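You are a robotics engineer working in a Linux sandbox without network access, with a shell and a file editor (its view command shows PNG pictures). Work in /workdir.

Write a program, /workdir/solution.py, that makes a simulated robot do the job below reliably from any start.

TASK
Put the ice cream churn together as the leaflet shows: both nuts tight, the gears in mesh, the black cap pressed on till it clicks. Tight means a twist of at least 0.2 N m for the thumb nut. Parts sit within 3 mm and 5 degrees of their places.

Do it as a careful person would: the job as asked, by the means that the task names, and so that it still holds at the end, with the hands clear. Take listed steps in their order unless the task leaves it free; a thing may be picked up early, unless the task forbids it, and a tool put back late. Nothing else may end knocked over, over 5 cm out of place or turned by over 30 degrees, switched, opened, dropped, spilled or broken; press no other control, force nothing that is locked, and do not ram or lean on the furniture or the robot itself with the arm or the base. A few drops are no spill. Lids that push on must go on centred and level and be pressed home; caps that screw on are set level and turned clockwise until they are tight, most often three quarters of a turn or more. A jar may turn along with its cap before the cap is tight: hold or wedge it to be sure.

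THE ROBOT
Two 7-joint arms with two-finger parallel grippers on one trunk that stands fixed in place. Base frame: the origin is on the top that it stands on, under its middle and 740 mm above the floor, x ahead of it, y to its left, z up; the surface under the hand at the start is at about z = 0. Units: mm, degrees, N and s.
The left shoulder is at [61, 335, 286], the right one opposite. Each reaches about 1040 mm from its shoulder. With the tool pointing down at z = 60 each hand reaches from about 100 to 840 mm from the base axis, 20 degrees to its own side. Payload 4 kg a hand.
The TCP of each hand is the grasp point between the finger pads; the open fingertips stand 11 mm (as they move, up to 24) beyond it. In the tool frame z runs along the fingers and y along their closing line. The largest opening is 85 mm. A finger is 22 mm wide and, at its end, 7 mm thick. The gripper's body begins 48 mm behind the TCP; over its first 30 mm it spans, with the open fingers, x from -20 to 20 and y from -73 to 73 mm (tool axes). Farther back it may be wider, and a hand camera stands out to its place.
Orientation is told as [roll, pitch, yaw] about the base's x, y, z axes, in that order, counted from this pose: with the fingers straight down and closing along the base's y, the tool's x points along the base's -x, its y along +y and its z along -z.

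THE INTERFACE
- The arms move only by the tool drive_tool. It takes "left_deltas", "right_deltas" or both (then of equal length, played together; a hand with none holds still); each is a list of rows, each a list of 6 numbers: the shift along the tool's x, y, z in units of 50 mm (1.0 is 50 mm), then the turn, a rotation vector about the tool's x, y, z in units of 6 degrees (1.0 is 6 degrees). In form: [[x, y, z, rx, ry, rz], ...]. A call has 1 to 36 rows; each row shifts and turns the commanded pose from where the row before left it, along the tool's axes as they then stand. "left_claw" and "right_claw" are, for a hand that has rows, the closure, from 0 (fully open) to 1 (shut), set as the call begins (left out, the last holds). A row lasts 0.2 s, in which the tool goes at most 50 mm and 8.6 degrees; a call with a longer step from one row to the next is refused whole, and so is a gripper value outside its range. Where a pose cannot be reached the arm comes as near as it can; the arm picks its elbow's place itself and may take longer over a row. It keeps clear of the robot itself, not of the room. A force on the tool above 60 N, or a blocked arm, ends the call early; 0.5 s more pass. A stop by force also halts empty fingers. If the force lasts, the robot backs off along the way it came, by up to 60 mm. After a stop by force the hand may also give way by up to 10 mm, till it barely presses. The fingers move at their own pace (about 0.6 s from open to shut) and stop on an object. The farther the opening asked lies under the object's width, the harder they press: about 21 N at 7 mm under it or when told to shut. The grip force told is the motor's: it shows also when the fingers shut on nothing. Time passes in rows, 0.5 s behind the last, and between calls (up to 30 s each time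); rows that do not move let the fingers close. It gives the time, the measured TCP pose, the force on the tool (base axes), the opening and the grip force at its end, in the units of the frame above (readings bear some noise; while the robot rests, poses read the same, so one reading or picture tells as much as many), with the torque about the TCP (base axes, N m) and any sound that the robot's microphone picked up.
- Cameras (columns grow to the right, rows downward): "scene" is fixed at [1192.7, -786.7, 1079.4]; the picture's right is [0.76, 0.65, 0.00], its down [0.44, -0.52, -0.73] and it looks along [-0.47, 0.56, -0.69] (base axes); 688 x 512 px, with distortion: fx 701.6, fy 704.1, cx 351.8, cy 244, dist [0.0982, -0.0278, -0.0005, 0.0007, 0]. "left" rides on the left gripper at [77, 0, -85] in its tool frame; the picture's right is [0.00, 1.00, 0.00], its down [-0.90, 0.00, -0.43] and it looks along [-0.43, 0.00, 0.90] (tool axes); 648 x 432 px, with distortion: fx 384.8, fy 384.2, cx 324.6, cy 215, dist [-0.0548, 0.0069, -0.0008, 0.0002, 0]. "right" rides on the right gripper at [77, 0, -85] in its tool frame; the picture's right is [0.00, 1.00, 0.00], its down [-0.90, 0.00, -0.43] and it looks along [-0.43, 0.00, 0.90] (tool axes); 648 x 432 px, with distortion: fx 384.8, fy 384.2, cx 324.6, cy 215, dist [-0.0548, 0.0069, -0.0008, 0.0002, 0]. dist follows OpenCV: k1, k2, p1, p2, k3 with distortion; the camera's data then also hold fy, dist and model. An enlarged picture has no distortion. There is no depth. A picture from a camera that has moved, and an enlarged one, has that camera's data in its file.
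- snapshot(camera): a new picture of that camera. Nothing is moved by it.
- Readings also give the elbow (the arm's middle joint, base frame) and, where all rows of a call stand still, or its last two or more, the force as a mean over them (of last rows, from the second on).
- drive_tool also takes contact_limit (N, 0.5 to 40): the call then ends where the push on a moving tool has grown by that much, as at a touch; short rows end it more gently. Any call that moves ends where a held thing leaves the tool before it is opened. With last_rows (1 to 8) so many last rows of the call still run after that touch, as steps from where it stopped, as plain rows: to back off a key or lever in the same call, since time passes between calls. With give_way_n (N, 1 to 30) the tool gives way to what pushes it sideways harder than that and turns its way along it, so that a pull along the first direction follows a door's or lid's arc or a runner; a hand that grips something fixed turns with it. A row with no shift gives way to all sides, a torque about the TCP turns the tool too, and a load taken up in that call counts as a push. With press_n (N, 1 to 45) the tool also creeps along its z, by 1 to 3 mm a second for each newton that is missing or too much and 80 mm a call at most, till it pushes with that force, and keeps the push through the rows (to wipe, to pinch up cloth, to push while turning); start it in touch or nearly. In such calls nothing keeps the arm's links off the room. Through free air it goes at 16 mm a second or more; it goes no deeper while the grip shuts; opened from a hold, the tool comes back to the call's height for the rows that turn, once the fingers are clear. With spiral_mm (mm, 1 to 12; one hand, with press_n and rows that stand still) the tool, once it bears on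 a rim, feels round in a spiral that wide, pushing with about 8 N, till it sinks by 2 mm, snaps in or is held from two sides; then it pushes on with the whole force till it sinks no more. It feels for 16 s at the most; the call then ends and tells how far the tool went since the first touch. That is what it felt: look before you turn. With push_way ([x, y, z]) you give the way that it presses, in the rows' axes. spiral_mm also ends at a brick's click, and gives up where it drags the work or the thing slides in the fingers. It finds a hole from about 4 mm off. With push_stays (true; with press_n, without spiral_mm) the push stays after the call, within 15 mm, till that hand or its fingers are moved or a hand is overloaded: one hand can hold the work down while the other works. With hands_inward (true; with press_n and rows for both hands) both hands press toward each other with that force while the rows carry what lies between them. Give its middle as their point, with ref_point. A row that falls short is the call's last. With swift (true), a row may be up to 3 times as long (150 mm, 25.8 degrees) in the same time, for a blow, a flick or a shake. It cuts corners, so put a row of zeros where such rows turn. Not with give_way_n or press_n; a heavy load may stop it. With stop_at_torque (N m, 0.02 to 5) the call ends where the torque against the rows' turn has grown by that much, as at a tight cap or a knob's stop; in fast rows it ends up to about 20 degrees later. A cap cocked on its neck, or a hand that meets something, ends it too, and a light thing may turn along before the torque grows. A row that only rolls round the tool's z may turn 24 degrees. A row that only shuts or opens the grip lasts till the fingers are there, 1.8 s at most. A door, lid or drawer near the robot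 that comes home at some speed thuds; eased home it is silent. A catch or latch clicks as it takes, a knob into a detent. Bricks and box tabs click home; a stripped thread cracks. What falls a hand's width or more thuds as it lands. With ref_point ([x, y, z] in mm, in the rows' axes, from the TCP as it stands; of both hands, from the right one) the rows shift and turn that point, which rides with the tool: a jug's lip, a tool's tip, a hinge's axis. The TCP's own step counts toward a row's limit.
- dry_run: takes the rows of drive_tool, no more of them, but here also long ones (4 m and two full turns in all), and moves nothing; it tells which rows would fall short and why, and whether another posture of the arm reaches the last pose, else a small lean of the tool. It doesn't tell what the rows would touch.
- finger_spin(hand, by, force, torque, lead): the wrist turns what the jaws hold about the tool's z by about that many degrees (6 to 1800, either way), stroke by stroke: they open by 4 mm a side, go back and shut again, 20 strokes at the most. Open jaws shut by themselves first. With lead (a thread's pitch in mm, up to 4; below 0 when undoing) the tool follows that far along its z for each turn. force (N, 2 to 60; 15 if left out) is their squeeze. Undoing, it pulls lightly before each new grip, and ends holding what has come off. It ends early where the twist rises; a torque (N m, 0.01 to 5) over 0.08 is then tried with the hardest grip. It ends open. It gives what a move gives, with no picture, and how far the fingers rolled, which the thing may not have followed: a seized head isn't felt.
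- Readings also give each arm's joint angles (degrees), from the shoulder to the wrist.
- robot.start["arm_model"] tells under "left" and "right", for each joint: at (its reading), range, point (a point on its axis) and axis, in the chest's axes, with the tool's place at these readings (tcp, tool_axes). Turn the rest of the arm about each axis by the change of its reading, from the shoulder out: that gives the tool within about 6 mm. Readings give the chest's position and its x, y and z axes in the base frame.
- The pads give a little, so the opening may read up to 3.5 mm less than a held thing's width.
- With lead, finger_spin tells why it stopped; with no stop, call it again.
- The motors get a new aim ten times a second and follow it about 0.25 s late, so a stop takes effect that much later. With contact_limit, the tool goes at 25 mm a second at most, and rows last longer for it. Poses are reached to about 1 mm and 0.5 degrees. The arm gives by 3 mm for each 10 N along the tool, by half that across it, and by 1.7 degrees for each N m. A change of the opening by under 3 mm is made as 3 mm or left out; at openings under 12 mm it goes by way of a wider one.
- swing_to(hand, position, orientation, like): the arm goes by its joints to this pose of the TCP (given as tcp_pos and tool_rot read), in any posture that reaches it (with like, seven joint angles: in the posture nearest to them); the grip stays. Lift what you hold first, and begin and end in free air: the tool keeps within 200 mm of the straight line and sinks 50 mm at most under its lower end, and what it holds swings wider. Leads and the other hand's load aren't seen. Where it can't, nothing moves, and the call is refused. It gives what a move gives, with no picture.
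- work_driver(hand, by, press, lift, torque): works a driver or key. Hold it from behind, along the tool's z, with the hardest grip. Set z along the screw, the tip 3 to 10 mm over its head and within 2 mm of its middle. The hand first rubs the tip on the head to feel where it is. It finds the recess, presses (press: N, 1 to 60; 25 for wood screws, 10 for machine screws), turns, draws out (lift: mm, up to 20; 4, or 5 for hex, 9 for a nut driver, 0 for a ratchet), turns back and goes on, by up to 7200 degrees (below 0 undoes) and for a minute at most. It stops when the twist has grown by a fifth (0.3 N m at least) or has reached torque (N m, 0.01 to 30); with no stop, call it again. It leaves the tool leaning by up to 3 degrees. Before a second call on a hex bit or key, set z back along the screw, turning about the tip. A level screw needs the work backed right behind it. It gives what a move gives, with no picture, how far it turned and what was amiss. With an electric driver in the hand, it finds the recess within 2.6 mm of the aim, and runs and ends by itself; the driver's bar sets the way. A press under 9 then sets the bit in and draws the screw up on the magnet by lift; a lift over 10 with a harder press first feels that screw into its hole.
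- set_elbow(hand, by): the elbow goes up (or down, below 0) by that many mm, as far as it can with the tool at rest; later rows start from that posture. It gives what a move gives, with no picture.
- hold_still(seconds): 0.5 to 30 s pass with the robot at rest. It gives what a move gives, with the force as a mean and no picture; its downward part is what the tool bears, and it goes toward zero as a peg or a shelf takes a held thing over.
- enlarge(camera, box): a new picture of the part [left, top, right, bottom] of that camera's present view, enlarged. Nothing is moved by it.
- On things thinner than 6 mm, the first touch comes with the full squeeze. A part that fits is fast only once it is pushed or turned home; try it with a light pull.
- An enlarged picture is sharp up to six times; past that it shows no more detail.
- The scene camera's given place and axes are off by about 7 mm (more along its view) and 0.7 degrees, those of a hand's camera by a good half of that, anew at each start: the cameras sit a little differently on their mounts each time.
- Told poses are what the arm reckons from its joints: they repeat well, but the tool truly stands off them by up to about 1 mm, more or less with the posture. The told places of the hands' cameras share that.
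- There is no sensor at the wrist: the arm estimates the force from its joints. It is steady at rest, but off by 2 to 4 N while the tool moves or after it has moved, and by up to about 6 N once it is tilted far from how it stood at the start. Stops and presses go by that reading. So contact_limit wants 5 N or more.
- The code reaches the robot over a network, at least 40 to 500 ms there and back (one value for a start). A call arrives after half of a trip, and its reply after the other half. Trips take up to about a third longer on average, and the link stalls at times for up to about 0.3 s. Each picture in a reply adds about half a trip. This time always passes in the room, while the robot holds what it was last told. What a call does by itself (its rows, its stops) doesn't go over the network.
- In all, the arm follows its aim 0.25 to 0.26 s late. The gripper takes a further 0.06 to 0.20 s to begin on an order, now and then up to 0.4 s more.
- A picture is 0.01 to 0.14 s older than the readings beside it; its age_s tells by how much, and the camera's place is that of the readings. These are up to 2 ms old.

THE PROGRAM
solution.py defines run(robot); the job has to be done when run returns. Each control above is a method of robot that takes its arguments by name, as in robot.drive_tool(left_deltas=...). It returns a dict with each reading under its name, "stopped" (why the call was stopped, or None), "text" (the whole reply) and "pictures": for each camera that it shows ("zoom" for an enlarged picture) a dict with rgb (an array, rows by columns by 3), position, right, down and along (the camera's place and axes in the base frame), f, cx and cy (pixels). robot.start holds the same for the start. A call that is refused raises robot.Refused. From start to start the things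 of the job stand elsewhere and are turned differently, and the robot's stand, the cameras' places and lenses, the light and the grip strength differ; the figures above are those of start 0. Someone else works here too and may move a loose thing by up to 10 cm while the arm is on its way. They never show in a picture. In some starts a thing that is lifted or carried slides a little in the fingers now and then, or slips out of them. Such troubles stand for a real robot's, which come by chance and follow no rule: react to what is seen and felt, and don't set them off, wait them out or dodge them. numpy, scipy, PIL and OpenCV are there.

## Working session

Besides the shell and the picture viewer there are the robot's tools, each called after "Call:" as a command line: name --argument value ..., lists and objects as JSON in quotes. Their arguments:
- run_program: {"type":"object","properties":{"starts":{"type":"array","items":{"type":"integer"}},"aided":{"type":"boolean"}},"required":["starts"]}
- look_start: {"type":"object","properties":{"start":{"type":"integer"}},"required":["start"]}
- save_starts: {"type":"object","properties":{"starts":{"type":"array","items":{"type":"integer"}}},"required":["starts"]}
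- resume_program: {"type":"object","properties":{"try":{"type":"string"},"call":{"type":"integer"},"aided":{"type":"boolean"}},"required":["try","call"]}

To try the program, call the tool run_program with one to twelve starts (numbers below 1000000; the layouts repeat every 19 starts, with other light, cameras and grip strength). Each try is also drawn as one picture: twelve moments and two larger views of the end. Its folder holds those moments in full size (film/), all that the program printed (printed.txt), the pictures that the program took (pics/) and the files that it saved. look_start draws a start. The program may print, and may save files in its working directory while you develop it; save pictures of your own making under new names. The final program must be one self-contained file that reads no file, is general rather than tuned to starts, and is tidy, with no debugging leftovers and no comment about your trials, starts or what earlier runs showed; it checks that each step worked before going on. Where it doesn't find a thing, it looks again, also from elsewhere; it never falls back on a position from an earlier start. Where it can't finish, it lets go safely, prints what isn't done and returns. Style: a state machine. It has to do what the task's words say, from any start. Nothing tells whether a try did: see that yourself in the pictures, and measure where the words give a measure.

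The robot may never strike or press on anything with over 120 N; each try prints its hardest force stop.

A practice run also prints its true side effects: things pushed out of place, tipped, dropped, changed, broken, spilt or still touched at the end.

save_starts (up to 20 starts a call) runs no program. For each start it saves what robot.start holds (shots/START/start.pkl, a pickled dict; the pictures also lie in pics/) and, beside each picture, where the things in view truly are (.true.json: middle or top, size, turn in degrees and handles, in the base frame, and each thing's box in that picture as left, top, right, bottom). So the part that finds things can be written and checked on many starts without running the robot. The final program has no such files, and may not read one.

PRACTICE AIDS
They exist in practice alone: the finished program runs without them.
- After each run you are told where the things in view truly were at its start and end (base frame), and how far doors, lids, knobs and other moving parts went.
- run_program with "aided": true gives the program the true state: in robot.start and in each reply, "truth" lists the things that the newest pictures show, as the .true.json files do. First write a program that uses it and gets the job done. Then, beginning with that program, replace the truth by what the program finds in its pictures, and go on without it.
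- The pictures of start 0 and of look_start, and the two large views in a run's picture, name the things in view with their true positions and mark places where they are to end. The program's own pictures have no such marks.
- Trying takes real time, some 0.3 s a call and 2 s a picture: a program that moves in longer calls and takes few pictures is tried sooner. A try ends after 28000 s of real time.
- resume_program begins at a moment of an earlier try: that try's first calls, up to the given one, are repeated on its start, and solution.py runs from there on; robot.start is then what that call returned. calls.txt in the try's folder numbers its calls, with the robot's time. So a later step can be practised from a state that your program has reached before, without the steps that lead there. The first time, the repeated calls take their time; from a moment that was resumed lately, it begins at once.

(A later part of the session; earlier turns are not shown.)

View /tmp/a.png

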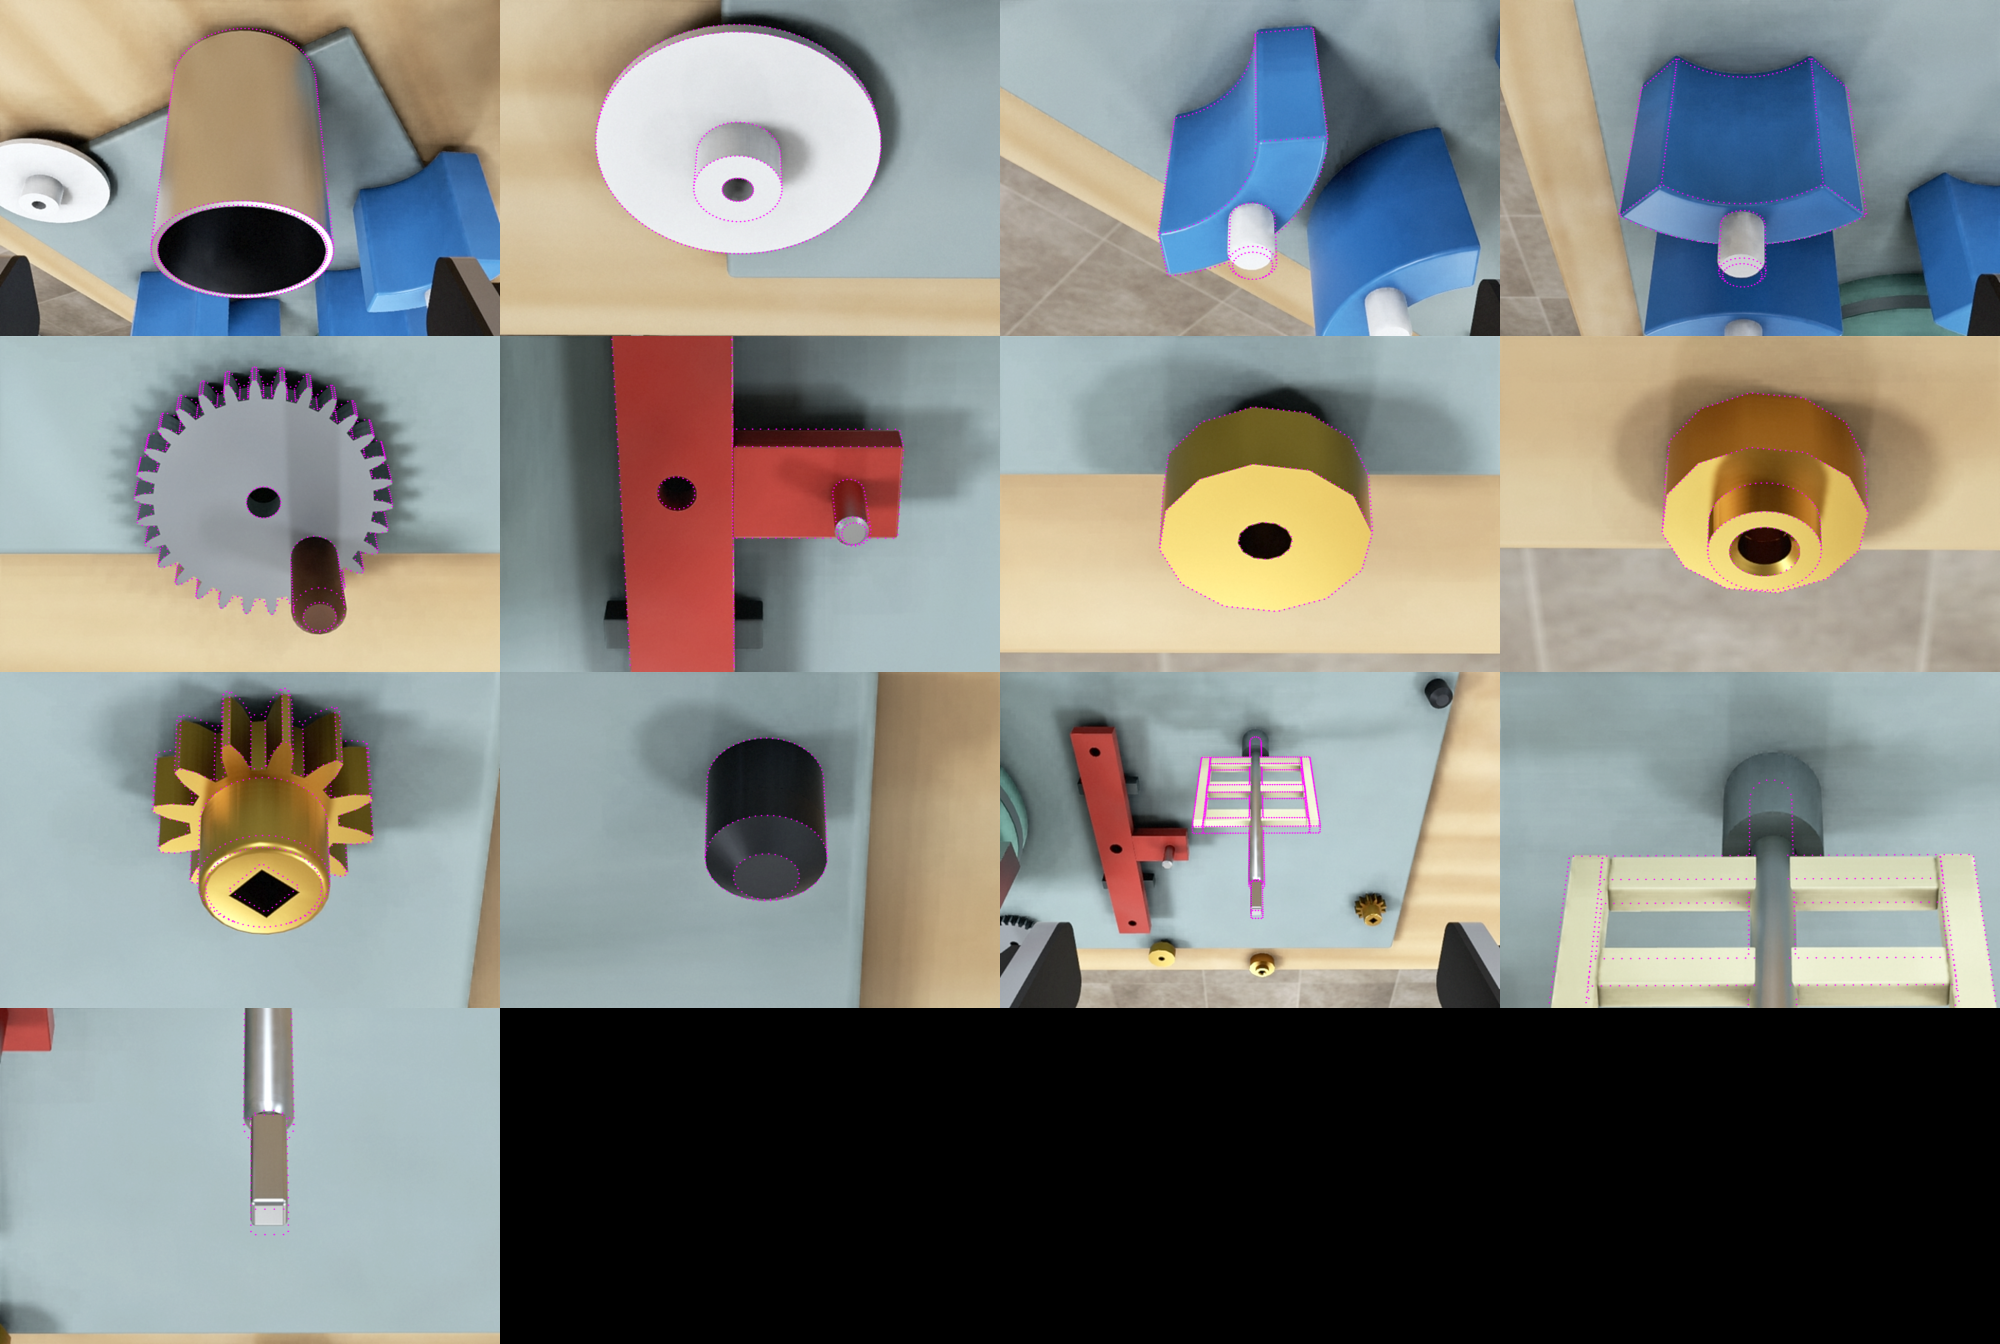

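```bash
cd /workdir; ls -R . | head -100; wc dev/*.py dev/src/*.py
```

```text
.:
dev
pics
runs
shots
solution.py
start0

./dev:
cal4.pkl
d1.pkl
d1.py
d2.py
dims.py
ex1.py
ex2.py
ex_lib.py
mont.py
poses4.pkl
src

./dev/src:
a_geometry.py
c_vision.py

./pics:

./runs:
002_start4
003_start4
004_start0
004_start14
004_start16
004_start6

./runs/002_start4:
calls.txt
film
film.png
pics
printed.txt
solution.py
z0.png
z1.png
z2.png
z3.png
z4.png
z5.png

./runs/002_start4/film:
00_0s.png
01_0s.png
02_0s.png
03_0s.png
04_0s.png
05_0s.png
06_5s.png
07_5s.png
08_5s.png
09_5s.png
10_5s.png
11_5s.png

./runs/002_start4/pics:
000_left.json
000_left.png
000_right.json
000_right.png
000_scene.json
000_scene.png
002_zoom.json
002_zoom.png
003_zoom.json
003_zoom.png
004_zoom.json
004_zoom.png
005_zoom.json
005_zoom.png
006_zoom.json
006_zoom.png
007_zoom.json
007_zoom.png

./runs/003_start4:
blk0.pkl
blk0.png
blk1.pkl
blk1.png
blk2.pkl
blk2.png
bridge0.pkl
bridge0.png
bridge1.pkl
bridge1.png
bridgez.pkl
bridgez.png
calls.txt
can0.pkl
can0.png
can1.pkl
   17    62  1201 dev/d1.py
   35    77  1811 dev/d2.py
  157   430  9552 dev/dims.py
   30    37  1324 dev/ex1.py
   34    67  1444 dev/ex2.py
   62   191  3632 dev/ex_lib.py
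   16    54   904 dev/mont.py
  192   951  7851 dev/src/a_geometry.py
  218  1379 11879 dev/src/c_vision.py
  761  3248 39598 total
```

```bash
cd /workdir/dev; cat src/a_geometry.py src/c_vision.py
```

```text
"""Assembles the ice cream churn as its leaflet shows. Units: mm, degrees, N."""
import itertools

import cv2
import numpy as np
from scipy.spatial import cKDTree
from scipy.spatial.transform import Rotation

# ---------------------------------------------------------------- geometry

X, Y, Z = np.eye(3)


def unit(v):
    v = np.asarray(v, float)
    return v / max(np.linalg.norm(v), 1e-12)


def turn(axis, degrees):
    return cv2.Rodrigues(unit(axis) * np.radians(degrees))[0]


def turn_vector(rotation):
    """The rotation vector of a rotation matrix, in degrees."""
    return Rotation.from_matrix(rotation).as_rotvec(degrees=True)


def angle_between(a, b):
    return float(np.degrees(np.arccos(np.clip(unit(a) @ unit(b), -1, 1))))


def turn_onto(a, b):
    """The smallest rotation that takes direction a to direction b."""
    axis = np.cross(a, b)
    if np.linalg.norm(axis) < 1e-9:
        axis = np.cross(a, X if abs(unit(a)[0]) < 0.9 else Y)
    return turn(axis, angle_between(a, b))


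def pose(position=(0, 0, 0), rotation=np.eye(3)):
    result = np.eye(4)
    result[:3, :3] = rotation
    result[:3, 3] = position
    return result


def upright(position, yaw=0.0):
    return pose(position, turn(Z, yaw))


def inverse(frame):
    return pose(-frame[:3, :3].T @ frame[:3, 3], frame[:3, :3].T)


def transform(frame, points):
    return np.asarray(points, float) @ frame[:3, :3].T + frame[:3, 3]


def shifted(frame, offset):
    """The frame moved by an offset given in base axes."""
    return pose(frame[:3, 3] + offset, frame[:3, :3])


def yaw_of(frame):
    return float(np.degrees(np.arctan2(frame[1, 0], frame[0, 0])))


def tilt_of(frame):
    return angle_between(frame[:3, 2], Z)


def wrap(degrees, period=360.0):
    return (degrees + period / 2) % period - period / 2


def heading(degrees):
    return np.array([np.cos(np.radians(degrees)), np.sin(np.radians(degrees)), 0.0])


def gap(a, b):
    return float(np.linalg.norm(a[:3, 3] - b[:3, 3]))


def blend(a, b, share):
    """The pose that lies this share of the straight way from a to b."""
    vector = turn_vector(a[:3, :3].T @ b[:3, :3]) * share
    return pose(a[:3, 3] + (b[:3, 3] - a[:3, 3]) * share, a[:3, :3] @ turn(vector, np.linalg.norm(vector)))


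def circle(radius, count, phase=0.0, centre=(0, 0)):
    angles = np.radians(phase) + np.arange(count) * 2 * np.pi / count
    return np.column_stack([np.cos(angles), np.sin(angles)]) * radius + centre


class Shape:
    """A rigid thing as a mesh. It gives the edges that a camera sees and a cloud of surface points."""

    def __init__(self, spacing):
        self.spacing = spacing
        self.vertices, self.faces, self.lines = [], [], []

    def solid(self, vertices, faces, crease=25.0, drawn=True):
        """Adds faces that run anticlockwise seen from outside. Edges bent more than crease show as lines."""
        vertices = np.asarray(vertices, float)
        first = len(self.vertices)
        self.vertices += list(vertices)
        open_sides = {}
        for face in faces:
            corners = vertices[face]
            normal = unit(np.cross(corners - corners[0], np.roll(corners, -1, 0) - corners[0]).sum(0))
            self.faces += [(first + face[0], first + a, first + b) for a, b in zip(face[1:], face[2:])]
            for a, b in zip(face, face[1:] + face[:1]):
                other = open_sides.pop((b, a), None)
                if other is None:
                    open_sides[a, b] = normal
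                elif drawn and other @ normal < 0.99999:
                    self.lines.append((first + a, first + b, normal, other, angle_between(normal, other) > crease))
        return self

    def lathe(self, profile, count=48, centre=(0, 0), **options):
        """A body of revolution; the (radius, z) profile runs outward along the bottom, then up."""
        vertices, rings = [], []
        for radius, z in profile:
            points = circle(radius, count if radius else 1, 0, centre)
            rings.append([len(vertices) + i % len(points) for i in range(count)])
            vertices += [(x, y, z) for x, y in points]
        faces = [list(dict.fromkeys([low[i - 1], low[i], high[i], high[i - 1]]))
                 for low, high in zip(rings, rings[1:]) for i in range(count)]
        return self.solid(vertices, faces, **options)

    def prism(self, outline, bottom, top, strip=False, frame=np.eye(4), **options):
        """An upright prism. Its ends are fans round the middle, or strips for a bent outline."""
        count = len(outline)
        middle = np.mean(outline, 0)
        vertices = [(x, y, z) for z in (bottom, top) for x, y in [*outline, middle]]
        up = count + 1
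        faces = [[i, (i + 1) % count, up + (i + 1) % count, up + i] for i in range(count)]
        if strip:
            ends = [[i, i + 1, count - 2 - i, count - 1 - i] for i in range(count // 2 - 1)]
        else:
            ends = [[i, (i + 1) % count, count] for i in range(count)]
        faces += [end[::-1] for end in ends] + [[up + i for i in end] for end in ends]
        return self.solid(transform(frame, vertices), faces, **options)

    def box(self, low, high, **options):
        outline = [(low[0], low[1]), (high[0], low[1]), (high[0], high[1]), (low[0], high[1])]
        return self.prism(outline, low[2], high[2], **options)

    def mark(self, points, normal, closed=True):
        """A line on a face, such as the rim of a hole."""
        first, count = len(self.vertices), len(points)
        self.vertices += list(np.asarray(points, float))
        normal = unit(normal)
        self.lines += [(first + i, first + (i + 1) % count, normal, normal, True) for i in range(count - 1 + closed)]
        return self

    def hole(self, outline, z, facing=1):
        return self.mark([(x, y, z) for x, y in outline], Z * facing)

    def done(self):
        self.vertices = np.array(self.vertices)
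        self.triangles = self.vertices[np.array(self.faces)]
        ends = np.array([line[:2] for line in self.lines])
        lengths = np.linalg.norm(self.vertices[ends[:, 1]] - self.vertices[ends[:, 0]], axis=1)
        counts = np.maximum(1, np.round(lengths / self.spacing)).astype(int)
        index = np.repeat(np.arange(len(ends)), counts)
        self.ends = ends[index]
        self.shares = np.concatenate([(np.arange(n) + 0.5) / n for n in counts])[:, None]
        start, end = self.vertices[self.ends[:, 0]], self.vertices[self.ends[:, 1]]
        self.points = start + (end - start) * self.shares
        self.steps = (end - start) / counts[index, None]
        self.sides = np.array([line[2:4] for line in self.lines])[index]
        self.creased = np.array([line[4] for line in self.lines])[index]
        self.middle = (self.vertices.min(0) + self.vertices.max(0)) / 2
        self.radius = float(np.linalg.norm(self.vertices - self.middle, axis=1).max())
        self.cloud = self._surface_points(float(np.clip(self.radius / 14, 2.0, 9.0)))
        return self

    def _surface_points(self, pitch):
        random = np.random.default_rng(0)
        a, b, c = self.triangles.transpose(1, 0, 2)
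        areas = np.linalg.norm(np.cross(b - a, c - a), axis=1) / 2
        index = random.choice(len(a), int(4 * areas.sum() / pitch ** 2), p=areas / areas.sum())
        weights = random.dirichlet(np.ones(3), len(index))
        points = np.vstack([self.vertices, self.points, np.einsum("nk,nkj->nj", weights, self.triangles[index])])
        return points[np.unique(np.floor(points / pitch), axis=0, return_index=True)[1]]

    def contour(self, eye):
        """Indices of the edge points that face an eye given in the shape's own frame."""
        facing = np.einsum("nkj,nj->nk", self.sides, eye - self.points) > 0
        return np.flatnonzero(np.where(self.creased, facing[:, 0] | facing[:, 1], facing[:, 0] != facing[:, 1]))


# ---------------------------------------------------------------- pictures and edge fitting


def hidden(points, triangles, slack=0.4):
    """Which points lie behind a triangle; both are given in the camera's frame."""
    a, b, c = triangles.transpose(1, 0, 2)
    normals = np.cross(b - a, c - a)
    offsets = (normals * a).sum(1)
    front = offsets < 0
    a, b, c, normals, offsets = a[front], b[front], c[front], normals[front], offsets[front]
    rays = (points * (1 - slack / np.linalg.norm(points, axis=1))[:, None]).astype(np.float32)
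    result = rays @ normals.T.astype(np.float32) < offsets - 0.03 * np.linalg.norm(normals, axis=1)
    for u, v in ((a, b), (b, c), (c, a)):
        result &= rays @ np.cross(u, v).T.astype(np.float32) <= 0
    return result.any(1)


class View:
    """An undistorted picture, with the camera's pose and the things known to stand in its way."""

    def __init__(self, picture, correction=np.eye(4), blockers=()):
        self.rgb, self.focal = picture["rgb"], float(picture["f"])
        self.centre = np.array([picture["cx"], picture["cy"]], float)
        self.size = np.array(self.rgb.shape[1::-1])
        if picture.get("dist") is not None:
            lens = np.array([[self.focal, 0, self.centre[0]], [0, picture["fy"], self.centre[1]], [0, 0, 1]])
            ideal = lens.copy()
            ideal[1, 1] = self.focal
            maps = cv2.initUndistortRectifyMap(lens, np.array(picture["dist"], float), None, ideal,
                                               tuple(int(n) for n in self.size), cv2.CV_32FC1)
            self.rgb = cv2.remap(self.rgb, *maps, cv2.INTER_CUBIC, borderMode=cv2.BORDER_REPLICATE)
        axes = Rotation.from_matrix(np.column_stack([picture["right"], picture["down"], picture["along"]]))
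        self.told = pose(picture["position"], axes.as_matrix())
        self.blockers = list(blockers)
        self.correct(correction)
        tone = cv2.GaussianBlur((self.rgb.astype(np.float32) / 255 + 0.02) ** 0.8 * 255, (0, 0), 0.9)
        self.slopes = [cv2.Sobel(tone, cv2.CV_32F, dx, 1 - dx, scale=1 / 8) for dx in (1, 0)]
        self.grain = float(np.percentile(np.linalg.norm(self.slopes[0], axis=2)[::4, ::4], 35))
        self._maps = {}

    def correct(self, correction):
        self.frame = self.told @ correction
        self.from_base = inverse(self.frame)
        self.eye = self.frame[:3, 3]

    def pixels(self, camera_points):
        return camera_points[..., :2] / np.maximum(camera_points[..., 2:], 1.0) * self.focal + self.centre

    def project(self, points):
        return self.pixels(transform(self.from_base, points))

    def inside(self, pixels, margin=2):
        return np.all((pixels >= margin) & (pixels <= self.size - 1 - margin), axis=-1)

    def at_height(self, pixels, z):
        """Where the rays through these pixels meet the level z."""
        flat = (np.asarray(pixels, float) - self.centre) / self.focal
        rays = np.concatenate([flat, np.ones(flat.shape[:-1] + (1,))], -1) @ self.frame[:3, :3].T
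        return self.eye + rays * ((z - self.eye[2]) / np.minimum(rays[..., 2:], -1e-3))

    def blocked(self, camera_points, others=()):
        result = np.zeros(len(camera_points), bool)
        for shape, frame in [*self.blockers, *others]:
            placed = self.from_base @ frame
            middle = transform(placed, shape.middle)
            rays = camera_points / np.linalg.norm(camera_points, axis=1)[:, None]
            near = np.linalg.norm(np.cross(rays, middle), axis=1) < shape.radius
            if near.any():
                result[near] |= hidden(camera_points[near], transform(placed, shape.triangles))
        return result

    def edges(self, shape, frame, others=()):
        """Indices of the shape's edge points that this view shows."""
        placed = self.from_base @ frame
        index = shape.contour(inverse(placed)[:3, 3])
        points = transform(placed, shape.points[index])
        keep = (points[:, 2] > 20) & self.inside(self.pixels(points), 3)
        index, points = index[keep], points[keep]
        return index[~self.blocked(points, [(shape, frame), *others])]

    def trace(self, shape, frame, index):
        """For edge points: their place in the camera's frame, pixel, normal and length in the picture."""
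        placed = self.from_base @ frame
        points = transform(placed, shape.points[index])
        pixels = self.pixels(points)
        along = self.pixels(points + shape.steps[index] @ placed[:3, :3].T) - pixels
        lengths = np.linalg.norm(along, axis=1) + 1e-9
        return points, pixels, along[:, ::-1] * (1, -1) / lengths[:, None], lengths

    def _saturate(self, slope):
        return slope ** 2 / (slope ** 2 + (1.5 + 2.5 * self.grain) ** 2)

    def nearest_edges(self, pixels, normals, reach):
        """For each pixel, the offset along its normal to the likeliest edge, and that edge's clearness."""
        offsets = np.arange(-int(reach) - 2, int(reach) + 3, dtype=np.float32)
        probes = (pixels[:, None] + normals[:, None] * offsets[:, None]).astype(np.float32)
        gx, gy = (cv2.remap(slope, probes[..., 0], probes[..., 1], cv2.INTER_LINEAR) for slope in self.slopes)
        nx, ny = normals.T.astype(np.float32)[:, :, None, None]
        across = np.linalg.norm(gx * nx + gy * ny, axis=2)
        along = np.linalg.norm(gx * ny - gy * nx, axis=2)
        before, here, after = across[:, :-2], across[:, 1:-1], across[:, 2:]
        clear = self._saturate(np.maximum(here - 1.5 * along[:, 1:-1], 0)) * ((here >= before) & (here > after))
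        best = np.argmax(clear * here ** 0.25 * np.exp(-(offsets[1:-1] / (reach + 0.5)) ** 2), axis=1)
        rows = np.arange(len(best))
        before, here, after = before[rows, best], here[rows, best], after[rows, best]
        fraction = 0.5 * (before - after) / np.minimum(before - 2 * here + after, -1e-6)
        return offsets[1:-1][best] + np.clip(fraction, -0.5, 0.5), clear[rows, best]

    def edge_maps(self, reach):
        """For eight directions of the normal: how clear and near an edge is at each pixel."""
        if reach not in self._maps:
            gx, gy = self.slopes
            kernel = cv2.getStructuringElement(cv2.MORPH_ELLIPSE, (2 * int(reach * 0.6) + 1,) * 2)
            maps = []
            for angle in np.arange(8) * np.pi / 8:
                nx, ny = float(np.cos(angle)), float(np.sin(angle))
                slope = np.linalg.norm(gx * nx + gy * ny, axis=2) - np.linalg.norm(gx * ny - gy * nx, axis=2)
                clear = cv2.dilate(self._saturate(np.maximum(slope, 0) * 0.7), kernel)
                clear = cv2.GaussianBlur(clear, (0, 0), reach * 0.45)
                maps.append(clear - 0.5 * cv2.blur(clear, (8 * reach + 1,) * 2))
            self._maps[reach] = np.array(maps)
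        return self._maps[reach]


def nudged(frame, centre, step):
    """The frame after a small shift and a small turn (radians) about a centre."""
    rotation = cv2.Rodrigues(np.asarray(step[3:], float))[0]
    return pose(rotation @ (frame[:3, 3] - centre) + centre + step[:3], rotation @ frame[:3, :3])


def edge_rows(view, shape, frame, index, reach):
    """Matches edge points to the picture: their places, pixel gradients (base frame), misses and weights."""
    points, pixels, normals, lengths = view.trace(shape, frame, index)
    misses, clear = view.nearest_edges(pixels, normals, reach)
    depth = points[:, 2:]
    gradients = np.column_stack([normals, -(normals * points[:, :2] / depth).sum(1)]) * view.focal / depth
    weights = clear * np.minimum(lengths, 12) / 12
    return transform(view.frame, points), gradients @ view.frame[:3, :3].T, misses, weights


def robust_step(jacobian, misses, weights, reach, stiffness, pull):
    """A Gauss-Newton step that discounts outliers; the prior's stiffness pulls the step toward pull."""
    step, scale = np.zeros(jacobian.shape[1]), max(0.35 * reach, 0.6)
    for _ in range(4):
        trust = weights / (1 + ((misses - jacobian @ step) / scale) ** 2) ** 2 / scale ** 2
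        normal = jacobian.T @ (jacobian * trust[:, None]) + stiffness
        step = np.linalg.solve(normal, jacobian.T @ (trust * misses) + stiffness @ pull)
    return step


def fit(shape, frame, views, reaches, shift=(20, 20, 20), swivel=(20, 20, 20), prior=None):
    """Refines a pose on the pictures' edges.

    The reaches are search distances in mm, coarse to fine. shift (mm) and swivel (degrees) tell how far
    the pose may stray from the prior along and about the base axes."""
    prior = frame if prior is None else prior
    stiffness = np.diag(1 / np.concatenate([shift, np.radians(swivel)]) ** 2)
    for reach in reaches:
        indices = [view.edges(shape, frame) for view in views]
        for _ in range(2):
            centre = transform(frame, shape.middle)
            rows = []
            for view, index in zip(views, indices):
                if len(index):
                    pixel_reach = np.clip(reach * view.focal / np.linalg.norm(centre - view.eye), 1.5, 45)
                    points, gradients, misses, weights = edge_rows(view, shape, frame, index, pixel_reach)
                    jacobian = np.hstack([gradients, np.cross(points - centre, gradients)])
                    scale = max(0.35 * pixel_reach, 0.6)
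                    rows.append((jacobian / scale, misses / scale, weights))
            if not rows:
                return frame
            pull = np.concatenate([transform(prior, shape.middle) - centre,
                                   np.radians(turn_vector(prior[:3, :3] @ frame[:3, :3].T))])
            step = robust_step(*(np.concatenate(part) for part in zip(*rows)), 1 / 0.35, stiffness, pull)
            frame = nudged(frame, centre, step)
    return frame


def agreement(shape, frame, views, tolerance=0.25):
    """The share of the shape's visible edges that the pictures confirm, and their length in mm."""
    confirmed = total = 0.0
    for view in views:
        index = view.edges(shape, frame)
        if len(index):
            points, pixels, normals, lengths = view.trace(shape, frame, index)
            scale = view.focal / np.median(points[:, 2])
            allowed = max(tolerance * scale, 1.0)
            misses, clear = view.nearest_edges(pixels, normals, 1.5 * allowed)
            confirmed += (lengths * clear * np.exp(-0.5 * (misses / allowed) ** 2)).sum() / scale
            total += lengths.sum() / scale
    return confirmed / max(total, 1e-9), confirmed


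def grid(*spans):
    """Offsets on a grid; each span is (half width, pitch)."""
    return np.array(list(itertools.product(*(np.arange(-int(half / pitch), int(half / pitch) + 1) * pitch
                                             for half, pitch in spans))), float)


def scan(shape, frame, views, offsets, reach, most=160):
    """How well the edges match for each shift of the pose; reach (mm) is the miss still tolerated."""
    scores, total = np.zeros(len(offsets)), 1e-9
    for view in views:
        index = view.edges(shape, frame)
        if len(index) < 8:
            continue
        points, _, normals, lengths = view.trace(shape, frame, index)
        scale = view.focal / np.median(points[:, 2])
        chosen = np.searchsorted(np.cumsum(lengths), (np.arange(most) + 0.5) / most * lengths.sum())
        bins = np.round(np.arctan2(normals[chosen, 1], normals[chosen, 0]) * 8 / np.pi).astype(int) % 8
        maps = view.edge_maps(int(min((2, 3, 4, 6, 9, 13, 19), key=lambda n: abs(n - reach * scale))))
        moved = points[chosen].astype(np.float32) + (offsets @ view.frame[:3, :3]).astype(np.float32)[:, None]
        pixels = np.clip(view.pixels(moved) + 0.5, 0, view.size - 1).astype(int)
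        scores += maps[bins, pixels[..., 1], pixels[..., 0]].mean(1) * lengths.sum() / scale
        total += lengths.sum() / scale
    return scores / total, total
```

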